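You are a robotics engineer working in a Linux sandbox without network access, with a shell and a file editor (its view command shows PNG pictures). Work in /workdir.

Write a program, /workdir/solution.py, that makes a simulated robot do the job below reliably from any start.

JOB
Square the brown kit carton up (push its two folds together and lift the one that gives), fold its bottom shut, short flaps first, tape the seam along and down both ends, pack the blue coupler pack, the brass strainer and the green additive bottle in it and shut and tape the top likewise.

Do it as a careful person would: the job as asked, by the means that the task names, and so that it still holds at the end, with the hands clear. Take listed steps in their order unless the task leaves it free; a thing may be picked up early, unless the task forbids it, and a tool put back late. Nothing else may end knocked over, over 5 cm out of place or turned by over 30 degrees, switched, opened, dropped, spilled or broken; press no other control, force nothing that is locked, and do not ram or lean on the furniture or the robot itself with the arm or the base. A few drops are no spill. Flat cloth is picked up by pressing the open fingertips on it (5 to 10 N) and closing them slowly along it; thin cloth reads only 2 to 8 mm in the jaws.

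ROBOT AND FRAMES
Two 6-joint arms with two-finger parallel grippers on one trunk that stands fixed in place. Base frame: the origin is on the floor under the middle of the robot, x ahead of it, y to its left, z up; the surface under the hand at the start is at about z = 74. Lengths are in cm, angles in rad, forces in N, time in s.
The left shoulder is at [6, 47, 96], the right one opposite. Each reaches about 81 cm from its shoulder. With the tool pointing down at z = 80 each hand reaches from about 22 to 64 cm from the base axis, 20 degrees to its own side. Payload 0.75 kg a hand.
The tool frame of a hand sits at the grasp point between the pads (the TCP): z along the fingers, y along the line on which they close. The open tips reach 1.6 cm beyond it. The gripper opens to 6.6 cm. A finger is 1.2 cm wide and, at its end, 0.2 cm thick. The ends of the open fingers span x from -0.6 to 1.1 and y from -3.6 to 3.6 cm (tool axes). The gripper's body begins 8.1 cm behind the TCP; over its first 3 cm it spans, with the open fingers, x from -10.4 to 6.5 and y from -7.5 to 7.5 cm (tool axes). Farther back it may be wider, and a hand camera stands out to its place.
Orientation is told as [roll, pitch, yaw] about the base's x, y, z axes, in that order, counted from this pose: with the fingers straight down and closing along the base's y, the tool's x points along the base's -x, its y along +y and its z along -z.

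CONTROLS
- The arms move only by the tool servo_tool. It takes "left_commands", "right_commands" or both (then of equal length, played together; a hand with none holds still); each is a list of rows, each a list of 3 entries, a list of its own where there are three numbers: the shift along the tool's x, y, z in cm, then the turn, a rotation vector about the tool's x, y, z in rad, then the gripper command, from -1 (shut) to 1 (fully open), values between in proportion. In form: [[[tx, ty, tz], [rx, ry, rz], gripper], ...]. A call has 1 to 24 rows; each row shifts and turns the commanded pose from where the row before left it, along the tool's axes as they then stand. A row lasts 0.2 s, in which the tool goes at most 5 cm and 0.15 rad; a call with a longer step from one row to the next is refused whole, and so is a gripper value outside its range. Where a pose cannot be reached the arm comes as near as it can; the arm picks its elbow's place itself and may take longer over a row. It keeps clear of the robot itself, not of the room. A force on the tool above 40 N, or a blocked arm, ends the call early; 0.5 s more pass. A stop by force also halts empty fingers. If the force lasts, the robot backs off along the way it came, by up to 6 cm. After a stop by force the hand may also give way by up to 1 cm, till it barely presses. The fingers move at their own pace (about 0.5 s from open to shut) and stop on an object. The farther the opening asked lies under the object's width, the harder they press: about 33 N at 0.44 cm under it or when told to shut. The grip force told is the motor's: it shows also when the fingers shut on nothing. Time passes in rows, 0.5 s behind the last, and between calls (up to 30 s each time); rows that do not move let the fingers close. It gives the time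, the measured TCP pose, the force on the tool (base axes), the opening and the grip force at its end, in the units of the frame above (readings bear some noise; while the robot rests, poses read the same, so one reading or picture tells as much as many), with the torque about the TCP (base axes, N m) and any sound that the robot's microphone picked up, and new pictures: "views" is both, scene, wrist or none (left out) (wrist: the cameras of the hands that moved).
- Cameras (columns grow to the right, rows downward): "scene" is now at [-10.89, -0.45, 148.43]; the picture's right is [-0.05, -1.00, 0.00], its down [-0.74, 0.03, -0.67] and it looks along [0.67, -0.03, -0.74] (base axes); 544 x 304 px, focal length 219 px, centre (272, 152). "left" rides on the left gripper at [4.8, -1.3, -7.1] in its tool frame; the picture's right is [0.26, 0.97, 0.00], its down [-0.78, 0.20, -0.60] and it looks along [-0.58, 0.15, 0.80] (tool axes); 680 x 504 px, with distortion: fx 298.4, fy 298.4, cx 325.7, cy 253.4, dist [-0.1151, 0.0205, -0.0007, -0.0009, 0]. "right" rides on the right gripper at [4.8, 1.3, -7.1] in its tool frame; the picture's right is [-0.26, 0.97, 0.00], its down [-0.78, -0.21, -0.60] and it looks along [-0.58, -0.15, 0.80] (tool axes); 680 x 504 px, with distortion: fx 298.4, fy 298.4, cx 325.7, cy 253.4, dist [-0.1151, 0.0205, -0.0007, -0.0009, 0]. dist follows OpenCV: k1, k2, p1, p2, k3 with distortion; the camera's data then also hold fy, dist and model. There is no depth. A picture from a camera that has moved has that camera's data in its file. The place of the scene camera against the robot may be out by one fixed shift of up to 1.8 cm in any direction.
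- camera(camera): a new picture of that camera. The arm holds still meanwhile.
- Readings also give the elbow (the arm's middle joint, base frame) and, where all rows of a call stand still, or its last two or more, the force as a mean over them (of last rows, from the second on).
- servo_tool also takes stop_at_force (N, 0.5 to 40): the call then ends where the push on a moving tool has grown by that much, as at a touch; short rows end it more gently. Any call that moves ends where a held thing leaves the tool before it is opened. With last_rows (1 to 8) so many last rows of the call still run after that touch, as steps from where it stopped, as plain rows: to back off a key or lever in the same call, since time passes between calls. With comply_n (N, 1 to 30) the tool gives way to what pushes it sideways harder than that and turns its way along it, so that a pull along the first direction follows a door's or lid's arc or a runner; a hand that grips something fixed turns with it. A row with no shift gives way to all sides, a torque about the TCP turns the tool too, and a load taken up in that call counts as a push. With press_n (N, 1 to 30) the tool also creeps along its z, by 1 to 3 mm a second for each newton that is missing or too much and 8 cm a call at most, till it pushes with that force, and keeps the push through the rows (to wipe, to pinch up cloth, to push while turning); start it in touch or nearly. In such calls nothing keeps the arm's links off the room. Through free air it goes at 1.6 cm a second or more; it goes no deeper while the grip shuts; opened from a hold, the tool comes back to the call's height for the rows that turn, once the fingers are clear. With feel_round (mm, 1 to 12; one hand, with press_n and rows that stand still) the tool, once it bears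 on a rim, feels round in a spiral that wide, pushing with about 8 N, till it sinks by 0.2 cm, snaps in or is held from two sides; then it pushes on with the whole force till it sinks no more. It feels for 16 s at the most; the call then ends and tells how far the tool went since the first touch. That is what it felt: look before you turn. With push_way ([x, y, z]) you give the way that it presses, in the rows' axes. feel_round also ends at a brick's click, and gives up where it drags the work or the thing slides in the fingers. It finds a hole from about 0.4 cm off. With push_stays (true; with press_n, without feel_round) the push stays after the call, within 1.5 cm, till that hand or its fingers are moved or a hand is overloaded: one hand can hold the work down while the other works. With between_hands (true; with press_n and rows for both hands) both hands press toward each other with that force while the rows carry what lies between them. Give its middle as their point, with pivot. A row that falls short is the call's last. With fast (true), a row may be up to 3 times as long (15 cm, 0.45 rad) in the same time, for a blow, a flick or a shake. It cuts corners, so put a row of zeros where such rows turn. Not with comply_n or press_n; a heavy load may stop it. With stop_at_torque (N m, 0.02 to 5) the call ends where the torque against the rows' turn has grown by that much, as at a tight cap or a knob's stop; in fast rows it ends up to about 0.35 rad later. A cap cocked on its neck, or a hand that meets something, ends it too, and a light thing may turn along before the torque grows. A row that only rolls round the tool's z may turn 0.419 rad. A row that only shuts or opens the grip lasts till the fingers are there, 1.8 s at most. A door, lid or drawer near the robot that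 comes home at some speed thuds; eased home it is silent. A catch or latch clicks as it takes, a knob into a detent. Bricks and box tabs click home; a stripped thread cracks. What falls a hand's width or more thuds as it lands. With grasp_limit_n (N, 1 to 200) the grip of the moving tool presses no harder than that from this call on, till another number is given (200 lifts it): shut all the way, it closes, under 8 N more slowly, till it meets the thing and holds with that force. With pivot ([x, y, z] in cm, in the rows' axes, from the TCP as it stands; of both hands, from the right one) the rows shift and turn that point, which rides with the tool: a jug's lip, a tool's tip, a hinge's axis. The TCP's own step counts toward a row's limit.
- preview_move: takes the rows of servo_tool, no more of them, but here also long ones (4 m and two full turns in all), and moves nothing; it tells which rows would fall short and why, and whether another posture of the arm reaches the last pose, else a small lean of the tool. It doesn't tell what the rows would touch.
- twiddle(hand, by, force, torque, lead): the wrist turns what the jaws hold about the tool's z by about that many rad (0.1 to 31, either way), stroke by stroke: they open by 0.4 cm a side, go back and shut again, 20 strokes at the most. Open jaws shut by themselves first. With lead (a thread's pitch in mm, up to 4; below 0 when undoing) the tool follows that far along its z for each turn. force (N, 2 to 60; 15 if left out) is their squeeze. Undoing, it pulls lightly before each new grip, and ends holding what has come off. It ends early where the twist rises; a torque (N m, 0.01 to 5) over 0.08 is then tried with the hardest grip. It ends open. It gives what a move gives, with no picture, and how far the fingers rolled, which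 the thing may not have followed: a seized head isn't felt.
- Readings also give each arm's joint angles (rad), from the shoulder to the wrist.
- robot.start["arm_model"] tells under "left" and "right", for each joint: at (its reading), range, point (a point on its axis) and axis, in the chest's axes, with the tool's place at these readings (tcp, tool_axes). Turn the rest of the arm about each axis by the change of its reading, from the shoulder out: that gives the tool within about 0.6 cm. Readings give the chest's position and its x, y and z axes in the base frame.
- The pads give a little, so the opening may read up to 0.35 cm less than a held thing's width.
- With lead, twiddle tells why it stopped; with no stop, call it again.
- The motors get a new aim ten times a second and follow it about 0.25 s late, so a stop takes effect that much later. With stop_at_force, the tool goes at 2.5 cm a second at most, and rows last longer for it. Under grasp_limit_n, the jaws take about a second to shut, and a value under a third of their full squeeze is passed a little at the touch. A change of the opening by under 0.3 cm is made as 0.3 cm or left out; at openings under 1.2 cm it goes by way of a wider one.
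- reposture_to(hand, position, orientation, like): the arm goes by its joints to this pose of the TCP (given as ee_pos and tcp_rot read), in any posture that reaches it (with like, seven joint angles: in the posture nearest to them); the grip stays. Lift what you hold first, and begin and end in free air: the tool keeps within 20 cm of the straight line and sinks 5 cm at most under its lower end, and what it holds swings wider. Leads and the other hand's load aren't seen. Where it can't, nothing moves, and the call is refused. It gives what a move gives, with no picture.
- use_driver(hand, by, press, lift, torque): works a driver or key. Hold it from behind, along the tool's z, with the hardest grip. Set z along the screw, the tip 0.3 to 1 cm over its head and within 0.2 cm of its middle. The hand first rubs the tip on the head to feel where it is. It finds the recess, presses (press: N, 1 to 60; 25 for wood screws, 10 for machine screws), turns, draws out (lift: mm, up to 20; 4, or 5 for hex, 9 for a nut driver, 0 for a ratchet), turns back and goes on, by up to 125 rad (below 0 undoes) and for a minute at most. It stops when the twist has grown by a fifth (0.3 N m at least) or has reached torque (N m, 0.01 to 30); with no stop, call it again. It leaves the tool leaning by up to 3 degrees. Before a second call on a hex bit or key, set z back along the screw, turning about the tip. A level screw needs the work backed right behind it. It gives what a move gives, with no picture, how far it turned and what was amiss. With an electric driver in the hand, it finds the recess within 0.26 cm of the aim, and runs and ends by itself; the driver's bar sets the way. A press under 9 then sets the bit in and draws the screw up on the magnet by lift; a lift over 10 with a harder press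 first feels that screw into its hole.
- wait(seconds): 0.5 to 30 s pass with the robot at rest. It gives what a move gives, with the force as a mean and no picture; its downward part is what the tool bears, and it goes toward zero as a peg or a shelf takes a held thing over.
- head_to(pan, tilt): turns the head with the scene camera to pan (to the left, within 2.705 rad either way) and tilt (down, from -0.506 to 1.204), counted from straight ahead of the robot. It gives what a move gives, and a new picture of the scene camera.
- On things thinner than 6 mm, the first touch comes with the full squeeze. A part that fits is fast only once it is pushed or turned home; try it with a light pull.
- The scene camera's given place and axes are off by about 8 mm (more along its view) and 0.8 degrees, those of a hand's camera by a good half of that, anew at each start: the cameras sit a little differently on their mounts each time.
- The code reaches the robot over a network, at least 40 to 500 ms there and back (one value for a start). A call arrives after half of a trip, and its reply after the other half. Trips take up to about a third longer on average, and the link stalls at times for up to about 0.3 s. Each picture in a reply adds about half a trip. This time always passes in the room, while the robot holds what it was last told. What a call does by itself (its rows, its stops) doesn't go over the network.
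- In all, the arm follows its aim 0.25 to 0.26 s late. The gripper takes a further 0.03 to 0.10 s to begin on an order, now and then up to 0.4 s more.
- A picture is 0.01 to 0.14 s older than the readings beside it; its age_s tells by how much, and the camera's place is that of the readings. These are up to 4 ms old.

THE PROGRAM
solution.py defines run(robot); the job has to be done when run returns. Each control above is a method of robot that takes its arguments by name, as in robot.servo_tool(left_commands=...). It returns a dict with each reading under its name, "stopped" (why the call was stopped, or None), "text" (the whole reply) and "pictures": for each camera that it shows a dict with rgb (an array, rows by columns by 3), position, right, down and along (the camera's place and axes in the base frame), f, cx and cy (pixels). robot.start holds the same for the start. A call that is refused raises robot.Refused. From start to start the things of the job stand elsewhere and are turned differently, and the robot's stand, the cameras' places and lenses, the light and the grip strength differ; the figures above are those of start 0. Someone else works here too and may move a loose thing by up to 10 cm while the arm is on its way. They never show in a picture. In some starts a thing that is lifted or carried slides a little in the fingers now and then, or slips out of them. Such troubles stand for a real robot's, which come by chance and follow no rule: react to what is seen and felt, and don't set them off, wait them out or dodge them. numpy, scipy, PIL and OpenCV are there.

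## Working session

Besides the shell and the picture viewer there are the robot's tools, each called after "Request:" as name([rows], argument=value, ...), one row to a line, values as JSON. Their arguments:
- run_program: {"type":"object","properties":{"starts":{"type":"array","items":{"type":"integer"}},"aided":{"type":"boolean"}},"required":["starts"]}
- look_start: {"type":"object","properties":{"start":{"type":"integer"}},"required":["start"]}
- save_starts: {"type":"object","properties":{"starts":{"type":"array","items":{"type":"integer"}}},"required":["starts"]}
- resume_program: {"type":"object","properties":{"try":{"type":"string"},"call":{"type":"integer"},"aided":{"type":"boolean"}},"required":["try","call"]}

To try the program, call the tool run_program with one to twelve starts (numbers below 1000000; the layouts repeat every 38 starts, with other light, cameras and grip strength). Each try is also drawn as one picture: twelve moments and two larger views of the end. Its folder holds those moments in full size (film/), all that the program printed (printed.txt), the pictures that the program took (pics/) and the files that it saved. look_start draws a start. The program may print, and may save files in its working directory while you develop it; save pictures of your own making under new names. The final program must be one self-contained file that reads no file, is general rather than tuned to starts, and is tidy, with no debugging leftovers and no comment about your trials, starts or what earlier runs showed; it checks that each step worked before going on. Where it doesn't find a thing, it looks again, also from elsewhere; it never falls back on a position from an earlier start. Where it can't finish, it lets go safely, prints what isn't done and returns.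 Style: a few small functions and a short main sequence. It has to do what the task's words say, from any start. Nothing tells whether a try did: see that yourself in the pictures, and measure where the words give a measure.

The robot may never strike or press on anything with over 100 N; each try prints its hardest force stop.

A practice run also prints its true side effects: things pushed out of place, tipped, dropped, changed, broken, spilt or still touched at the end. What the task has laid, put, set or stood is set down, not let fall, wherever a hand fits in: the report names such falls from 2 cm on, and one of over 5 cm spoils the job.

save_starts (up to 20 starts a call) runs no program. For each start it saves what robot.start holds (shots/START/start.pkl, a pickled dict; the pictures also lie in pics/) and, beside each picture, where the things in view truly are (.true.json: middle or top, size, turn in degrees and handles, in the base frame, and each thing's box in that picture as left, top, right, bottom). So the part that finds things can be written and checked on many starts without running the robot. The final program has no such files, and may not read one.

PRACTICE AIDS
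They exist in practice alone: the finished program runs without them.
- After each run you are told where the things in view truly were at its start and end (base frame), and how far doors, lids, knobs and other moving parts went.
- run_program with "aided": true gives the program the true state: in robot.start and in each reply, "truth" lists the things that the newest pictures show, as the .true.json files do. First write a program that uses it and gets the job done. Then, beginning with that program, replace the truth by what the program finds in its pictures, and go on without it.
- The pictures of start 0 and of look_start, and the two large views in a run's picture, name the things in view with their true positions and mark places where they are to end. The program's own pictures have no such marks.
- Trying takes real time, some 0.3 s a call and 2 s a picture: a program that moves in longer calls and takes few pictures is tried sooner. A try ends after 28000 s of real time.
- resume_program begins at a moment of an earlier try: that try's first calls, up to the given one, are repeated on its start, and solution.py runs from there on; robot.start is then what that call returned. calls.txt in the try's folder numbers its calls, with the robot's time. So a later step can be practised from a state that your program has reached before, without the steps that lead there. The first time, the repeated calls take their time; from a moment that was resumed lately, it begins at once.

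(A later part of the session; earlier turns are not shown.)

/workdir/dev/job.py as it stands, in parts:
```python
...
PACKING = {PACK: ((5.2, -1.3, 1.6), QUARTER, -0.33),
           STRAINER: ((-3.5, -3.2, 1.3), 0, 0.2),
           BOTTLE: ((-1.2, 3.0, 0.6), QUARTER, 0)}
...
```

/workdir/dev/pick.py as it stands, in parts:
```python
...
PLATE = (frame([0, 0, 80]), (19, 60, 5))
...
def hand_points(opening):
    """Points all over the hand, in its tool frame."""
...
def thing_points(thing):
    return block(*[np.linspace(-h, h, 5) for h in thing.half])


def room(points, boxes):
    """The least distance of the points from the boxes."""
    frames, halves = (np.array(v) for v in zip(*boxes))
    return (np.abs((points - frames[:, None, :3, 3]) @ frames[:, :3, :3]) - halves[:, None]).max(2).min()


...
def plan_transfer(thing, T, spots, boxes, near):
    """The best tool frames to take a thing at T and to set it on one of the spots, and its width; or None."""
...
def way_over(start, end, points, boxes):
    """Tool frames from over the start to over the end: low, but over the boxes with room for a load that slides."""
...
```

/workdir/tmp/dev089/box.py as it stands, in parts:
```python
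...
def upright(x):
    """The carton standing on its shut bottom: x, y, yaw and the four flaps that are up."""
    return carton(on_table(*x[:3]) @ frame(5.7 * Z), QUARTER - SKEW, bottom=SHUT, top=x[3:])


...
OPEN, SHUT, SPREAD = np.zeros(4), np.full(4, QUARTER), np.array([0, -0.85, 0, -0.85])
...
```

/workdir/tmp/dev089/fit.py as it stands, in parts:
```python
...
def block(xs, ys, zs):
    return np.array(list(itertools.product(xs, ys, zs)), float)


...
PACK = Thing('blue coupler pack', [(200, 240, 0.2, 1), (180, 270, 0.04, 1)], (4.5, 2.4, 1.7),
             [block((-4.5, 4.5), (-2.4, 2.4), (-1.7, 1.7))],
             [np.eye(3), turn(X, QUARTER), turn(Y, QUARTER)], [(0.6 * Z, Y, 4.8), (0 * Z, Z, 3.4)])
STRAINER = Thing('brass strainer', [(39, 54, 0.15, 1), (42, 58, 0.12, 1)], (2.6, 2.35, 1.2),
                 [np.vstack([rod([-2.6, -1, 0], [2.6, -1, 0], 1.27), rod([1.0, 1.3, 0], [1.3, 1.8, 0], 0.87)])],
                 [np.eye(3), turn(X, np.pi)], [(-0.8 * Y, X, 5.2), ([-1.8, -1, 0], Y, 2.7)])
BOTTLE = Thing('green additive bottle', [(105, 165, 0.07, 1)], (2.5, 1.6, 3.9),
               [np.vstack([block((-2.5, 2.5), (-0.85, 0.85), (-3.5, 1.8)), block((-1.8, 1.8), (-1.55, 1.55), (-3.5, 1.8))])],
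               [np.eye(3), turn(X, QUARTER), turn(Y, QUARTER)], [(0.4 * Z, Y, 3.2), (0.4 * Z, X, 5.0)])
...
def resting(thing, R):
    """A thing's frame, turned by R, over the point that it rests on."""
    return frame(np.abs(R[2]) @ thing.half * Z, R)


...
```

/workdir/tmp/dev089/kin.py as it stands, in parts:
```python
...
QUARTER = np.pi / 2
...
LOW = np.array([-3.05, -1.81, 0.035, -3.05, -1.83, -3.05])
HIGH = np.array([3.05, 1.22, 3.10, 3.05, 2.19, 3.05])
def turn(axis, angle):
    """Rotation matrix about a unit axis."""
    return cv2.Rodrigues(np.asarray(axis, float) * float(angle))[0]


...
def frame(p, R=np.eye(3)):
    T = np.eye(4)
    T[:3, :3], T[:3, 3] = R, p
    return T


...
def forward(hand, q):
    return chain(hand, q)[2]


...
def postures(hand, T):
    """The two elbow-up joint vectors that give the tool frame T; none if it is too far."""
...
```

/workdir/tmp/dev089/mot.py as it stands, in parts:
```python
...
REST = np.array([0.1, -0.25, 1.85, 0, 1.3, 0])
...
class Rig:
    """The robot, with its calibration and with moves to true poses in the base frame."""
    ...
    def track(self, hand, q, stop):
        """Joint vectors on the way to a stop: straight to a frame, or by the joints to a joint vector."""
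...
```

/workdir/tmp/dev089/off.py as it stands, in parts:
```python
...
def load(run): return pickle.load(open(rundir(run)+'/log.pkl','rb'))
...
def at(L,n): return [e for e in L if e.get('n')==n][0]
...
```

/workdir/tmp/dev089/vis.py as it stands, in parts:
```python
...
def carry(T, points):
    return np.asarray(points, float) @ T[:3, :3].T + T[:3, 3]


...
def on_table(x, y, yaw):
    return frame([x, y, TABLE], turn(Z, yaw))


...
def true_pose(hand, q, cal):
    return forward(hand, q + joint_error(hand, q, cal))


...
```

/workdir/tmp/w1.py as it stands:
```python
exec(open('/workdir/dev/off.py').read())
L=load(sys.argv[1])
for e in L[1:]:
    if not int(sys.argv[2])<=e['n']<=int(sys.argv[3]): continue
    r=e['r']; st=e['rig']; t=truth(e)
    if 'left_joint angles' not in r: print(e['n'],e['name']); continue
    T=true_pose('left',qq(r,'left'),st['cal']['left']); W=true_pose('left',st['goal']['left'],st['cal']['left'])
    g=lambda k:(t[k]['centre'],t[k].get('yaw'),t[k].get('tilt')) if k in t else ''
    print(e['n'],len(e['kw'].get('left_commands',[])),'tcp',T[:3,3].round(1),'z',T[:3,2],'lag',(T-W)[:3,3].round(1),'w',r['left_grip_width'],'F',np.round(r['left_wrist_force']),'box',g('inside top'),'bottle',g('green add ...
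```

```bash
cd /workdir && cat > tmp/w3.py <<'E'
exec(open('/workdir/dev/off.py').read())
L=load('91.270'); cal=at(L,377)['rig']['cal']
class R: start=L[0]['r']
rig=Rig(R); rig.cal=cal
for place in ((37.5,-2,-.37),(39.8,-4.5,-.37)):
  x=np.r_[place,SPREAD]; U=on_table(*place); B=[b for k,b in enumerate(zip(*upright(x))) if k%3!=1]
  walls=[(T @ frame(-2 * Y), half + [0.5, 3.1 if half[0] < 9 else 2, 0]) for k, (T, half) in enumerate(zip(*upright(x))) if k % 3 != 1]+[PLATE]
  for thing,px,yaw0 in ((PACK,35,QUARTER),(PACK,57,QUARTER),(STRAINER,46,0),(STRAINER,35,np.pi),(BOTTLE,57,0),(BOTTLE,35,0)):
    T=on_table(px,38,yaw0)@resting(thing,np.eye(3)); point,yaw,lean=PACKING[thing]
    spots=[(0.6*abs(off)+0.2*np.linalg.norm(shift),U@frame(point+shift,turn(Y,lean)@turn(Z,yaw+half+off))) for half in (0,np.pi) for off in (0,QUARTER) for shift in block((-0.6,0,0.6),(-0.7,0,0.7),[0])]
    p=plan_transfer(thing,T,spots,walls,forward('left',REST))
    if p is None: print(thing.name,'no plan'); continue
    G,down,w=p; P=carry(inv(G)@T,thing_points(thing)); o=[]
    for HEADROOM in (1,4.5):
        way=way_over(G,down,np.vstack([hand_points(w),P]),walls); q=[postures('left',G)[0]]; n=0
        for k,s in enumerate(way+[down]):
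            q.extend(rig.track('left',q[-1],s)[1:]); n=len(q) if k==len(way)-4 else n
        q=np.array(q); F=[true_pose('left',a,cal['left']) for a in q]
        o.append('top %.0f lean %.0f over %.1f slid %.1f down hand %.1f thing %.1f lim %.2f'%(way[-4][2,3],np.degrees(np.arccos(-way[-4][2,2])),min(room(carry(f,P),B) for f in F[:n]),min(room(carry(f,P+2.1*Z),B) for f in F[:n]),min(room(carry(f,hand_points(w)),B) for f in F[n:]),min(room(carry(f,P),B) for f in F[n:]),np.minimum(q-LOW,HIGH-q).min()))
    print(thing.name[-6:],px,*o,sep=' | ')
E
python tmp/w3.py
```

```text
r pack | 35 | top 97 lean 21 over 1.5 slid 0.0 down hand 0.5 thing 1.7 lim 0.30 | top 100 lean 22 over 3.9 slid 2.5 down hand 0.5 thing 1.7 lim 0.30
r pack | 57 | top 97 lean 21 over 1.5 slid 0.1 down hand 0.5 thing 1.7 lim 0.30 | top 100 lean 22 over 4.0 slid 2.6 down hand 0.5 thing 1.7 lim 0.30
rainer | 46 | top 95 lean 30 over 1.5 slid 0.1 down hand 1.1 thing 1.4 lim 0.21 | top 99 lean 30 over 3.9 slid 2.6 down hand 1.1 thing 1.4 lim 0.21
rainer | 35 | top 97 lean 22 over 1.9 slid 0.3 down hand 0.7 thing 1.4 lim 0.21 | top 101 lean 23 over 4.3 slid 2.7 down hand 0.7 thing 1.4 lim 0.21
bottle | 57 | top 98 lean 8 over 1.4 slid 0.0 down hand 1.6 thing 2.0 lim 0.18 | top 101 lean 10 over 3.9 slid 2.5 down hand 1.6 thing 2.0 lim 0.18
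bottle | 35 | top 98 lean 8 over 1.4 slid -0.1 down hand 1.6 thing 2.0 lim 0.18 | top 101 lean 10 over 3.6 slid 2.4 down hand 1.6 thing 2.0 lim 0.18
r pack | 35 | top 97 lean 27 over 1.5 slid 0.0 down hand 0.5 thing 1.7 lim 0.14 | top 100 lean 30 over 4.0 slid 2.5 down hand 0.5 thing 1.7 lim 0.14
r pack | 57 | top 97 lean 27 over 1.5 slid 0.1 down hand 0.5 thing 1.7 lim 0.14 | top 100 lean 30 over 4.0 slid 2.6 down hand 0.5 thing 1.7 lim 0.14
rainer | 46 | top 95 lean 32 over 1.5 slid 0.1 down hand 1.1 thing 1.4 lim 0.01 | top 99 lean 34 over 3.9 slid 2.6 down hand 1.0 thing 1.4 lim 0.01
rainer | 35 | top 97 lean 32 over 2.1 slid 0.4 down hand 0.4 thing 0.9 lim 0.09 | top 101 lean 34 over 4.5 slid 2.8 down hand 0.4 thing 0.9 lim 0.09
bottle | 57 | top 98 lean 11 over 1.4 slid -0.0 down hand 0.6 thing 1.9 lim 0.09 | top 101 lean 15 over 3.9 slid 2.3 down hand 0.6 thing 1.9 lim 0.09
bottle | 35 | top 98 lean 11 over 1.4 slid -0.1 down hand 0.6 thing 1.9 lim 0.09 | top 101 lean 15 over 3.8 slid 2.4 down hand 0.6 thing 1.9 lim 0.09
```

```bash
cd /workdir && LAST=7 NODRY=1 FIX='rig.anchor(*SIDE); rig.kit={t:on_table(46,41,0)@frame(3*Z) for t in KIT}; globals()["HEADROOM"]=1' ./mk -r 89.270 362 main
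```

```text
resume runs/089_start270 362
```

Request:
resume_program(try="089_start270", call=362, aided=true)

```text
start 270: the program ran to its end; ended at 813 s after 31 calls; force stops 0; side effects: none; picture: runs/092_start270/film.png
truly, at the start (base frame, cm): brown kit carton middle [43.5, -0.7, 74.2], turned -81.0 degrees; blue coupler pack middle [39.6, 25.5, 75.7], turned -65.0 degrees; brown kit carton inside top [38.6, -1.5, 81.8], turned -81.0 degrees; brass strainer middle [52.9, 34.2, 75.2], turned 45.0 degrees; green additive bottle middle [52.1, 19.0, 77.9], turned 180.0 degrees; brown kit carton left bottom flap middle [34.0, 1.4, 74.8], turned to 0.0 degrees (shut 90.0, open 0.0); brown kit carton front bottom flap middle [34.2, -2.2, 74.2], turned to 0.0 degrees (shut 90.0, open 0.0); brown kit carton back bottom flap middle [36.5, -17.0, 75.1], turned to 0.0 degrees (shut 90.0, open 0.0); brown kit carton left wall middle [42.9, 2.8, 74.8], turned to 2.0 degrees (shut 90.0, open 0.0); brown kit carton back wall middle [45.8, -15.5, 75.1], turned to 178.0 degrees (shut 90.0, open 0.0); brown kit carton left top flap middle [51.8, 4.2, 74.8], turned to 0.0 degrees (shut 90.0, open 0.0); brown kit carton front top flap middle [52.7, 0.8, 74.2], turned to 0.0 degrees (shut 90.0, open 0.0); brown kit carton back top flap middle [55.1, -14.0, 75.1], turned to 0.0 degrees (shut 90.0, open 0.0)
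truly, at the end (base frame, cm): brown kit carton middle [35.0, -9.7, 79.7], turned 157.0 degrees; blue coupler pack middle [41.4, -5.3, 76.4], turned -110.0 degrees; brown kit carton inside top [38.0, -2.6, 74.8], turned 157.0 degrees; brass strainer middle [32.8, -3.1, 75.8], turned -21.0 degrees; green additive bottle middle [37.9, 1.5, 78.3], turned 68.0 degrees; brown kit carton right top flap middle [27.3, 1.8, 88.7], turned to 0.0 degrees (shut 90.0, open 0.0); brown kit carton front top flap middle [33.8, -12.5, 87.6], turned to -53.2 degrees (shut 90.0, open 0.0); brown kit carton back top flap middle [41.4, 7.4, 87.9], turned to -47.5 degrees (shut 90.0, open 0.0); brown kit carton left top flap middle [48.0, -6.7, 88.7], turned to -0.0 degrees (shut 90.0, open 0.0); brown kit carton back wall middle [40.3, 4.8, 79.7], turned to 92.5 degrees (shut 90.0, open 0.0); brown kit carton right wall middle [27.3, 1.8, 79.7], turned to 87.5 degrees (shut 90.0, open 0.0); brown kit carton left wall middle [48.0, -6.7, 79.7], turned to 87.5 degrees (shut 90.0, open 0.0); brown kit carton right bottom flap middle [30.9, 0.5, 74.6], turned to 90.0 degrees (shut 90.0, open 0.0); brown kit carton front bottom flap middle [36.5, -6.1, 74.2], turned to 90.3 degrees (shut 90.0, open 0.0); brown kit carton back bottom flap middle [38.8, 1.2, 74.2], turned to 90.3 degrees (shut 90.0, open 0.0); brown kit carton left bottom flap middle [44.4, -5.4, 74.6], turned to 90.0 degrees (shut 90.0, open 0.0)
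truly, parts that move: brown kit carton left bottom flap turns from 90 (shut) to 0 (open) degrees: 0 at the start, 0 to 90 on the way, 90 at the end; brown kit carton front bottom flap turns from 90 (shut) to 0 (open) degrees: 0 at the start, 0 to 90.3 on the way, 90.3 at the end; brown kit carton back bottom flap turns from 90 (shut) to 0 (open) degrees: 0 at the start, 0 to 90.3 on the way, 90.3 at the end; brown kit carton left wall turns from 90 (shut) to 0 (open) degrees: 2 at the start, 2 to 87.5 on the way, 87.5 at the end; brown kit carton back wall turns from 90 (shut) to 0 (open) degrees: 178 at the start, 92.5 to 178 on the way, 92.5 at the end; brown kit carton left top flap turns from 90 (shut) to 0 (open) degrees: 0 at the start, 0 to 0 on the way, -0 at the end; brown kit carton front top flap turns from 90 (shut) to 0 (open) degrees: 0 at the start, -53.2 to 0 on the way, -53.2 at the end; brown kit carton back top flap turns from 90 (shut) to 0 (open) degrees: 0 at the start, -47.5 to 0 on the way, -47.5 at the end
[7@365] [end@393]
band
```

```bash
cd /workdir && python tmp/w1.py 92.270 376 387 | cut -c1-190; python - <<'E'
import pickle
print(*pickle.load(open('/workdir/runs/092_start270/log.pkl','rb'))[0]['notes'],sep='\n')
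E
LAST=7 NODRY=1 FIX='rig.anchor(*SIDE); rig.kit={t:on_table(46,41,0)@frame(3*Z) for t in KIT}; globals()["HEADROOM"]=-2; globals()["slide_back"]=lambda r,f=slide_back:(globals().update(HEADROOM=4.5),print("slide",r.robot.n,r.carton),f(r))' ./mk -r 89.270 362 main
```

```text
376 4 tcp [46.2 41.1 79. ] z [-0.16 -0.   -0.99] lag [-0.2 -0.1 -0.1] w 3.12 F [0. 2. 5.] box  bottle ([46.8, 40.6, 77.9], 180.0, 0) 
377 22 tcp [37.   1.6 97.8] z [ 0.11  0.08 -0.99] lag [-0.  -0.2  0.1] w 3.12 F [-5.  6. -3.] box  bottle ([37.6, 1.3, 96.5], 67.0, 5) 
378 camera
379 5 tcp [37.2  1.4 92.6] z [ 0.06  0.14 -0.99] lag [ 0.  -0.3  0.1] w 3.12 F [-5.  7. -3.] box  bottle ([37.7, 1.2, 91.3], 68.0, 1) 
380 5 tcp [36.9  1.8 86.4] z [ 0.05  0.15 -0.99] lag [-0.2  0.1 -0.9] w 3.12 F [ 2. -3.  0.] box  bottle ([37.5, 1.6, 85.1], 68.0, 1) 
381 5 tcp [37.1  1.7 82.3] z [ 0.06  0.15 -0.99] lag [-0.   0.1  0.1] w 3.12 F [-0.  1.  1.] box  bottle ([37.7, 1.5, 81.1], 68.0, 0) 
382 2 tcp [37.1  1.6 81.9] z [ 0.06  0.15 -0.99] lag [ 0.  -0.  -0.3] w 3.12 F [ 0. -2.  1.] box  bottle ([37.8, 1.4, 80.6], 68.0, 0) 
383 2 tcp [37.2  1.6 82.4] z [ 0.06  0.15 -0.99] lag [ 0.1 -0.1  0.2] w 3.12 F [-2.  2. -2.] box  bottle ([37.8, 1.4, 81.0], 68.0, 1) 
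384 2 tcp [37.   1.7 81.8] z [ 0.06  0.15 -0.99] lag [-0.1  0.  -0.4] w 3.12 F [ 4. -7. -2.] box  bottle ([37.7, 1.5, 80.4], 68.0, 0) 
385 5 tcp [37.1  1.7 79.9] z [ 0.06  0.15 -0.99] lag [0.  0.  0.2] w 3.12 F [ 1. -1.  0.] box  bottle ([37.9, 1.5, 78.7], 68.0, 1) 
386 4 tcp [37.1  1.7 79.9] z [ 0.06  0.14 -0.99] lag [ 0.  -0.   0.2] w 4.32 F [-0. -2.  1.] box  bottle ([37.9, 1.5, 78.3], 68.0, 0) 
387 10 tcp [37.1  1.6 97.7] z [ 0.13  0.05 -0.99] lag [ 0.1 -0.2 -0.1] w 4.32 F [ 6. -7.  2.] box  bottle ([37.9, 1.5, 78.3], 68.0, 0) 
(367, 'locate', 'upright 1.03 [37.   -1.81] [-22.   0. -53.   1. -47.]')
(370, 'unpacked', '[[4.6, -1.2, -1.5], [-4.2, -2.4, 0.0]]')
(378, 'locate', 'upright 1.07 [37.05 -1.81] [-22.   0. -53.   2. -47.]')
(389, 'locate', 'upright 1.05 [36.99 -1.81] [-22.   0. -53.   1. -47.]')
(392, 'unpacked', '[[4.6, -1.2, 1.6], [-4.2, -2.3, 0.1], [-1.1, 3.7, 1.6]]')
resume runs/089_start270 362
```

Request:
resume_program(try="089_start270", call=362, aided=true)

```text
start 270: the program ran to its end; ended at 894 s after 68 calls; force stops 0; side effects: none; picture: runs/093_start270/film.png
truly, at the start (base frame, cm): brown kit carton middle [43.5, -0.7, 74.2], turned -81.0 degrees; blue coupler pack middle [39.6, 25.5, 75.7], turned -65.0 degrees; brown kit carton inside top [38.6, -1.5, 81.8], turned -81.0 degrees; brass strainer middle [52.9, 34.2, 75.2], turned 45.0 degrees; green additive bottle middle [52.1, 19.0, 77.9], turned 180.0 degrees; brown kit carton left bottom flap middle [34.0, 1.4, 74.8], turned to 0.0 degrees (shut 90.0, open 0.0); brown kit carton front bottom flap middle [34.2, -2.2, 74.2], turned to 0.0 degrees (shut 90.0, open 0.0); brown kit carton back bottom flap middle [36.5, -17.0, 75.1], turned to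 0.0 degrees (shut 90.0, open 0.0); brown kit carton left wall middle [42.9, 2.8, 74.8], turned to 2.0 degrees (shut 90.0, open 0.0); brown kit carton back wall middle [45.8, -15.5, 75.1], turned to 178.0 degrees (shut 90.0, open 0.0); brown kit carton left top flap middle [51.8, 4.2, 74.8], turned to 0.0 degrees (shut 90.0, open 0.0); brown kit carton front top flap middle [52.7, 0.8, 74.2], turned to 0.0 degrees (shut 90.0, open 0.0); brown kit carton back top flap middle [55.1, -14.0, 75.1], turned to 0.0 degrees (shut 90.0, open 0.0)
truly, at the end (base frame, cm): brown kit carton middle [35.5, -10.0, 79.7], turned 158.0 degrees; blue coupler pack middle [41.9, -5.5, 76.4], turned -109.0 degrees; brown kit carton inside top [38.4, -2.9, 74.8], turned 158.0 degrees; brass strainer middle [33.2, -3.4, 75.8], turned -21.0 degrees; green additive bottle middle [38.1, 1.3, 78.3], turned 69.0 degrees; brown kit carton right top flap middle [27.6, 1.4, 88.7], turned to -0.5 degrees (shut 90.0, open 0.0); brown kit carton back top flap middle [41.5, 6.6, 88.4], turned to -35.7 degrees (shut 90.0, open 0.0); brown kit carton front top flap middle [34.3, -12.8, 87.6], turned to -53.1 degrees (shut 90.0, open 0.0); brown kit carton left top flap middle [48.3, -6.9, 88.7], turned to 1.4 degrees (shut 90.0, open 0.0); brown kit carton back wall middle [40.6, 4.5, 79.7], turned to 92.5 degrees (shut 90.0, open 0.0); brown kit carton right wall middle [27.7, 1.4, 79.7], turned to 87.5 degrees (shut 90.0, open 0.0); brown kit carton left wall middle [48.4, -6.9, 79.7], turned to 87.5 degrees (shut 90.0, open 0.0); brown kit carton right bottom flap middle [31.3, 0.1, 74.6], turned to 90.0 degrees (shut 90.0, open 0.0); brown kit carton front bottom flap middle [36.9, -6.4, 74.2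], turned to 90.3 degrees (shut 90.0, open 0.0); brown kit carton back bottom flap middle [39.2, 1.0, 74.2], turned to 90.3 degrees (shut 90.0, open 0.0); brown kit carton left bottom flap middle [44.8, -5.6, 74.6], turned to 90.0 degrees (shut 90.0, open 0.0)
truly, parts that move: brown kit carton left bottom flap turns from 90 (shut) to 0 (open) degrees: 0 at the start, 0 to 90 on the way, 90 at the end; brown kit carton front bottom flap turns from 90 (shut) to 0 (open) degrees: 0 at the start, 0 to 90.3 on the way, 90.3 at the end; brown kit carton back bottom flap turns from 90 (shut) to 0 (open) degrees: 0 at the start, 0 to 90.3 on the way, 90.3 at the end; brown kit carton left wall turns from 90 (shut) to 0 (open) degrees: 2 at the start, 2 to 87.5 on the way, 87.5 at the end; brown kit carton back wall turns from 90 (shut) to 0 (open) degrees: 178 at the start, 92.5 to 178 on the way, 92.5 at the end; brown kit carton left top flap turns from 90 (shut) to 0 (open) degrees: 0 at the start, 0 to 1.7 on the way, 1.4 at the end; brown kit carton front top flap turns from 90 (shut) to 0 (open) degrees: 0 at the start, -53.2 to 0 on the way, -53.1 at the end; brown kit carton back top flap turns from 90 (shut) to 0 (open) degrees: 0 at the start, -47.5 to 0 on the way, -35.7 at the end
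[7@365] Trouble: the carton has been moved.
  at 380 ['pack:1352']
  STOP 383 row 8 (left hand): the force on the tool changed by as much as was asked
slide 393 [ 34.29 -12.06  -0.21   0.    -0.93   0.02  -0.61]
[end@430]
band
```

```bash
cd /workdir; python tmp/w1.py 93.270 379 388 | cut -c1-190; ls runs/089_start274/pics/*.png | sed 's/.*\///;s/.png//' | awk -F_ '$1>240' | tr '\n' ' '; grep -n reposture runs/089_start274/calls.txt | tr '\n' ' '
```

```text
379 24 tcp [45.5 37.7 82.8] z [-0.16  0.03 -0.99] lag [-0.  -0.1 -0.1] w 3.12 F [ 1. -0.  0.] box  bottle ([46.1, 37.2, 81.7], 171.0, 0) 
380 2 tcp [46.5 41.2 81.7] z [-0.15 -0.   -0.99] lag [ 0.2 -0.   0.1] w 3.12 F [ 1. -0.  1.] box  bottle ([47.2, 40.6, 80.6], -180.0, 1) 
381 0 tcp [46.6 41.3 81.7] z [-0.15 -0.   -0.99] lag [0.  0.1 0. ] w 3.12 F [ 1.  1. -1.] box  bottle ([47.2, 40.6, 80.6], -180.0, 1) 
382 0 tcp [46.6 41.3 81.7] z [-0.15 -0.   -0.99] lag [0.  0.1 0. ] w 3.12 F [ 0.  0. -1.] box  bottle ([47.2, 40.6, 80.6], -180.0, 1) 
383 10 tcp [46.6 41.1 79. ] z [-0.14 -0.01 -0.99] lag [ 0.1 -0.1  3. ] w 3.12 F [ 0. -0. -1.] box  bottle ([47.2, 40.5, 77.9], -180.0, 0) 
384 0 tcp [46.6 41.1 79. ] z [-0.14 -0.01 -0.99] lag [-0.  0.  0.] w 3.12 F [-0.  0. -1.] box  bottle ([47.2, 40.5, 77.9], -180.0, 0) 
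385 0 tcp [46.6 41.1 79. ] z [-0.14 -0.01 -0.99] lag [-0.  0.  0.] w 3.12 F [ 0.  0. -2.] box  bottle ([47.2, 40.5, 77.9], -180.0, 0) 
386 4 tcp [46.6 41.1 79. ] z [-0.14 -0.01 -0.99] lag [-0.  0.  0.] w 6.6 F [ 0. -0. -2.] box  bottle ([47.2, 40.5, 77.9], -180.0, 0) 
387 5 tcp [47.5 41.1 85.8] z [-0.14 -0.   -0.99] lag [-0.1 -0.  -0.2] w 6.6 F [-1. -1. -3.] box  bottle ([47.2, 40.5, 77.9], -180.0, 0) 
388 0 tcp [47.5 41.1 85.9] z [-0.14 -0.   -0.99] lag [-0.1 -0.  -0.1] w 6.6 F [ 0. -1. -2.] box  bottle ([47.2, 40.5, 77.9], -180.0, 0) 
245_scene 249_scene 253_scene 256_scene 257_scene 259_left 260_left 261_left 276_scene 277_scene 279_left 280_left 281_left 296_scene 297_scene 299_left 301_left 302_left 303_left 319_scene 320_scene 322_left 325_scene 327_scene 349_scene 351_scene 353_scene 369_scene 376_scene 378_right 384_scene 387_scene 426_scene 428_scene 429_scene 430_right 1:1 1.1 s reposture_to 2:2 2.4 s reposture_to 297:297 770.5 s reposture_to 298:298 772.0 s reposture_to 306:306 798.5 s reposture_to 307:307 799.8 s reposture_to 327:327 841.8 s reposture_to 328:328 843.0 s reposture_to 
```

```bash
cd /workdir && cp -r dev tmp/dev094 && ./final && cp solution.py tmp/final094.py && wc -l solution.py && python -c "import ast;ast.parse(open('solution.py').read())" && diff tmp/final089.py tmp/final094.py
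```

```text
 1668 10794 79434 solution.py
1668 solution.py
802a803
> HEADROOM = 4.5
932c933
<     """Tool frames from over the start to over the end, just high enough to pass the boxes."""
---
>     """Tool frames from over the start to over the end: low, but over the boxes with room for a load that slides."""
934c935,936
<     lifts = [1 + max([1.5] + [h for h in range(3, 22, 2) if room(carry(frame(h * Z) @ T, points), boxes) < 2]) for T in level]
---
>     lifts = [max([2.5] + [h + HEADROOM for h in range(1, 22, 2) if room(carry(frame(h * Z) @ T, points), boxes) < 2])
>              for T in level]
967a970,971
>         if rig.shape and not stays(rig):
>             raise Stuck('the carton has been moved')
982c986
< SEAM = (38.2, -5.5, -0.47)
---
> SEAM, FILL = (38.2, -5.5, -0.47), (37.5, -2, -0.37)
1005a1010,1020
> def stays(rig):
>     """See whether the carton is still where it was."""
>     before = on_table(*rig.carton[:3])
>     return np.abs(see(rig) - before).max() < 1.5
> 
> 
> def astray(rig, place=SEAM):
>     """Whether the carton stands too far from a place for the arms to work on it."""
>     return (np.abs(rig.carton[:3] - place) > [2.8, 2.8, 0.17]).any()
> 
> 
1009,1013c1024,1026
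<         before = on_table(*rig.carton[:3])
<         rig.travel(**{h: ways(h, before) for h in SIDE})
<         U = see(rig)
<         if np.abs(U - before).max() < 1.5:
<             return U
---
>         rig.travel(**{h: ways(h, on_table(*rig.carton[:3])) for h in SIDE})
>         if stays(rig):
>             return on_table(*rig.carton[:3])
1250,1254d1262
< def astray(rig):
<     """Whether the carton stands too far from where both arms have room to tape it."""
<     return (np.abs(rig.carton[:3] - SEAM) > [2.8, 2.8, 0.17]).any()
< 
< 
1266c1274
<         return [blend(U, on_table(*goal), share) @ frame([2.5 * np.sin(np.pi * share), 0, z], turn(Y, np.pi * share))
---
>         return [blend(U, on_table(*FILL), share) @ frame([2.5 * np.sin(np.pi * share), 0, z], turn(Y, np.pi * share))
1268d1275
<     goal = (37.5, -2, -0.37)
1273c1280
<         rig.carton = np.array(goal)
---
>         rig.carton = np.array(FILL)
1294a1302,1317
> def slide_back(rig):
>     """Take the open carton by its short flaps and slide it back to where it is filled."""
>     def pinch(hand, U, z):
>         s = -SIDE[hand]
>         return eased(hand, U @ tips([s * 11.18, 0, HINGE[upright] + z], -Z, -s * Y))
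>     rig.grip.update(left=1, right=1)
>     goal = on_table(*FILL)
>     U = approach(rig, lambda h, U: [pinch(h, U, 14), pinch(h, U, 4.5), pinch(h, goal, 4.5)])
>     rig.move(speed=7, rest=1, **both(lambda h: [pinch(h, U, z) for z in (9, 4.5)]))
>     rig.jaws(force=13, left=0, right=0)
>     rig.move(speed=6, rest=1, **both(lambda h: [pinch(h, blend(U, goal, share), 4.5) for share in (0.25, 0.5, 0.75, 1)]))
>     rig.jaws(left=6.6, right=6.6)
>     rig.move(speed=10, **both(lambda h: [pinch(h, goal, z) for z in (9, 14)]))
>     rig.carton[:3] = FILL
> 
> 
1315a1339,1341
>         if astray(rig, FILL):
>             slide_back(rig)
>             continue
```

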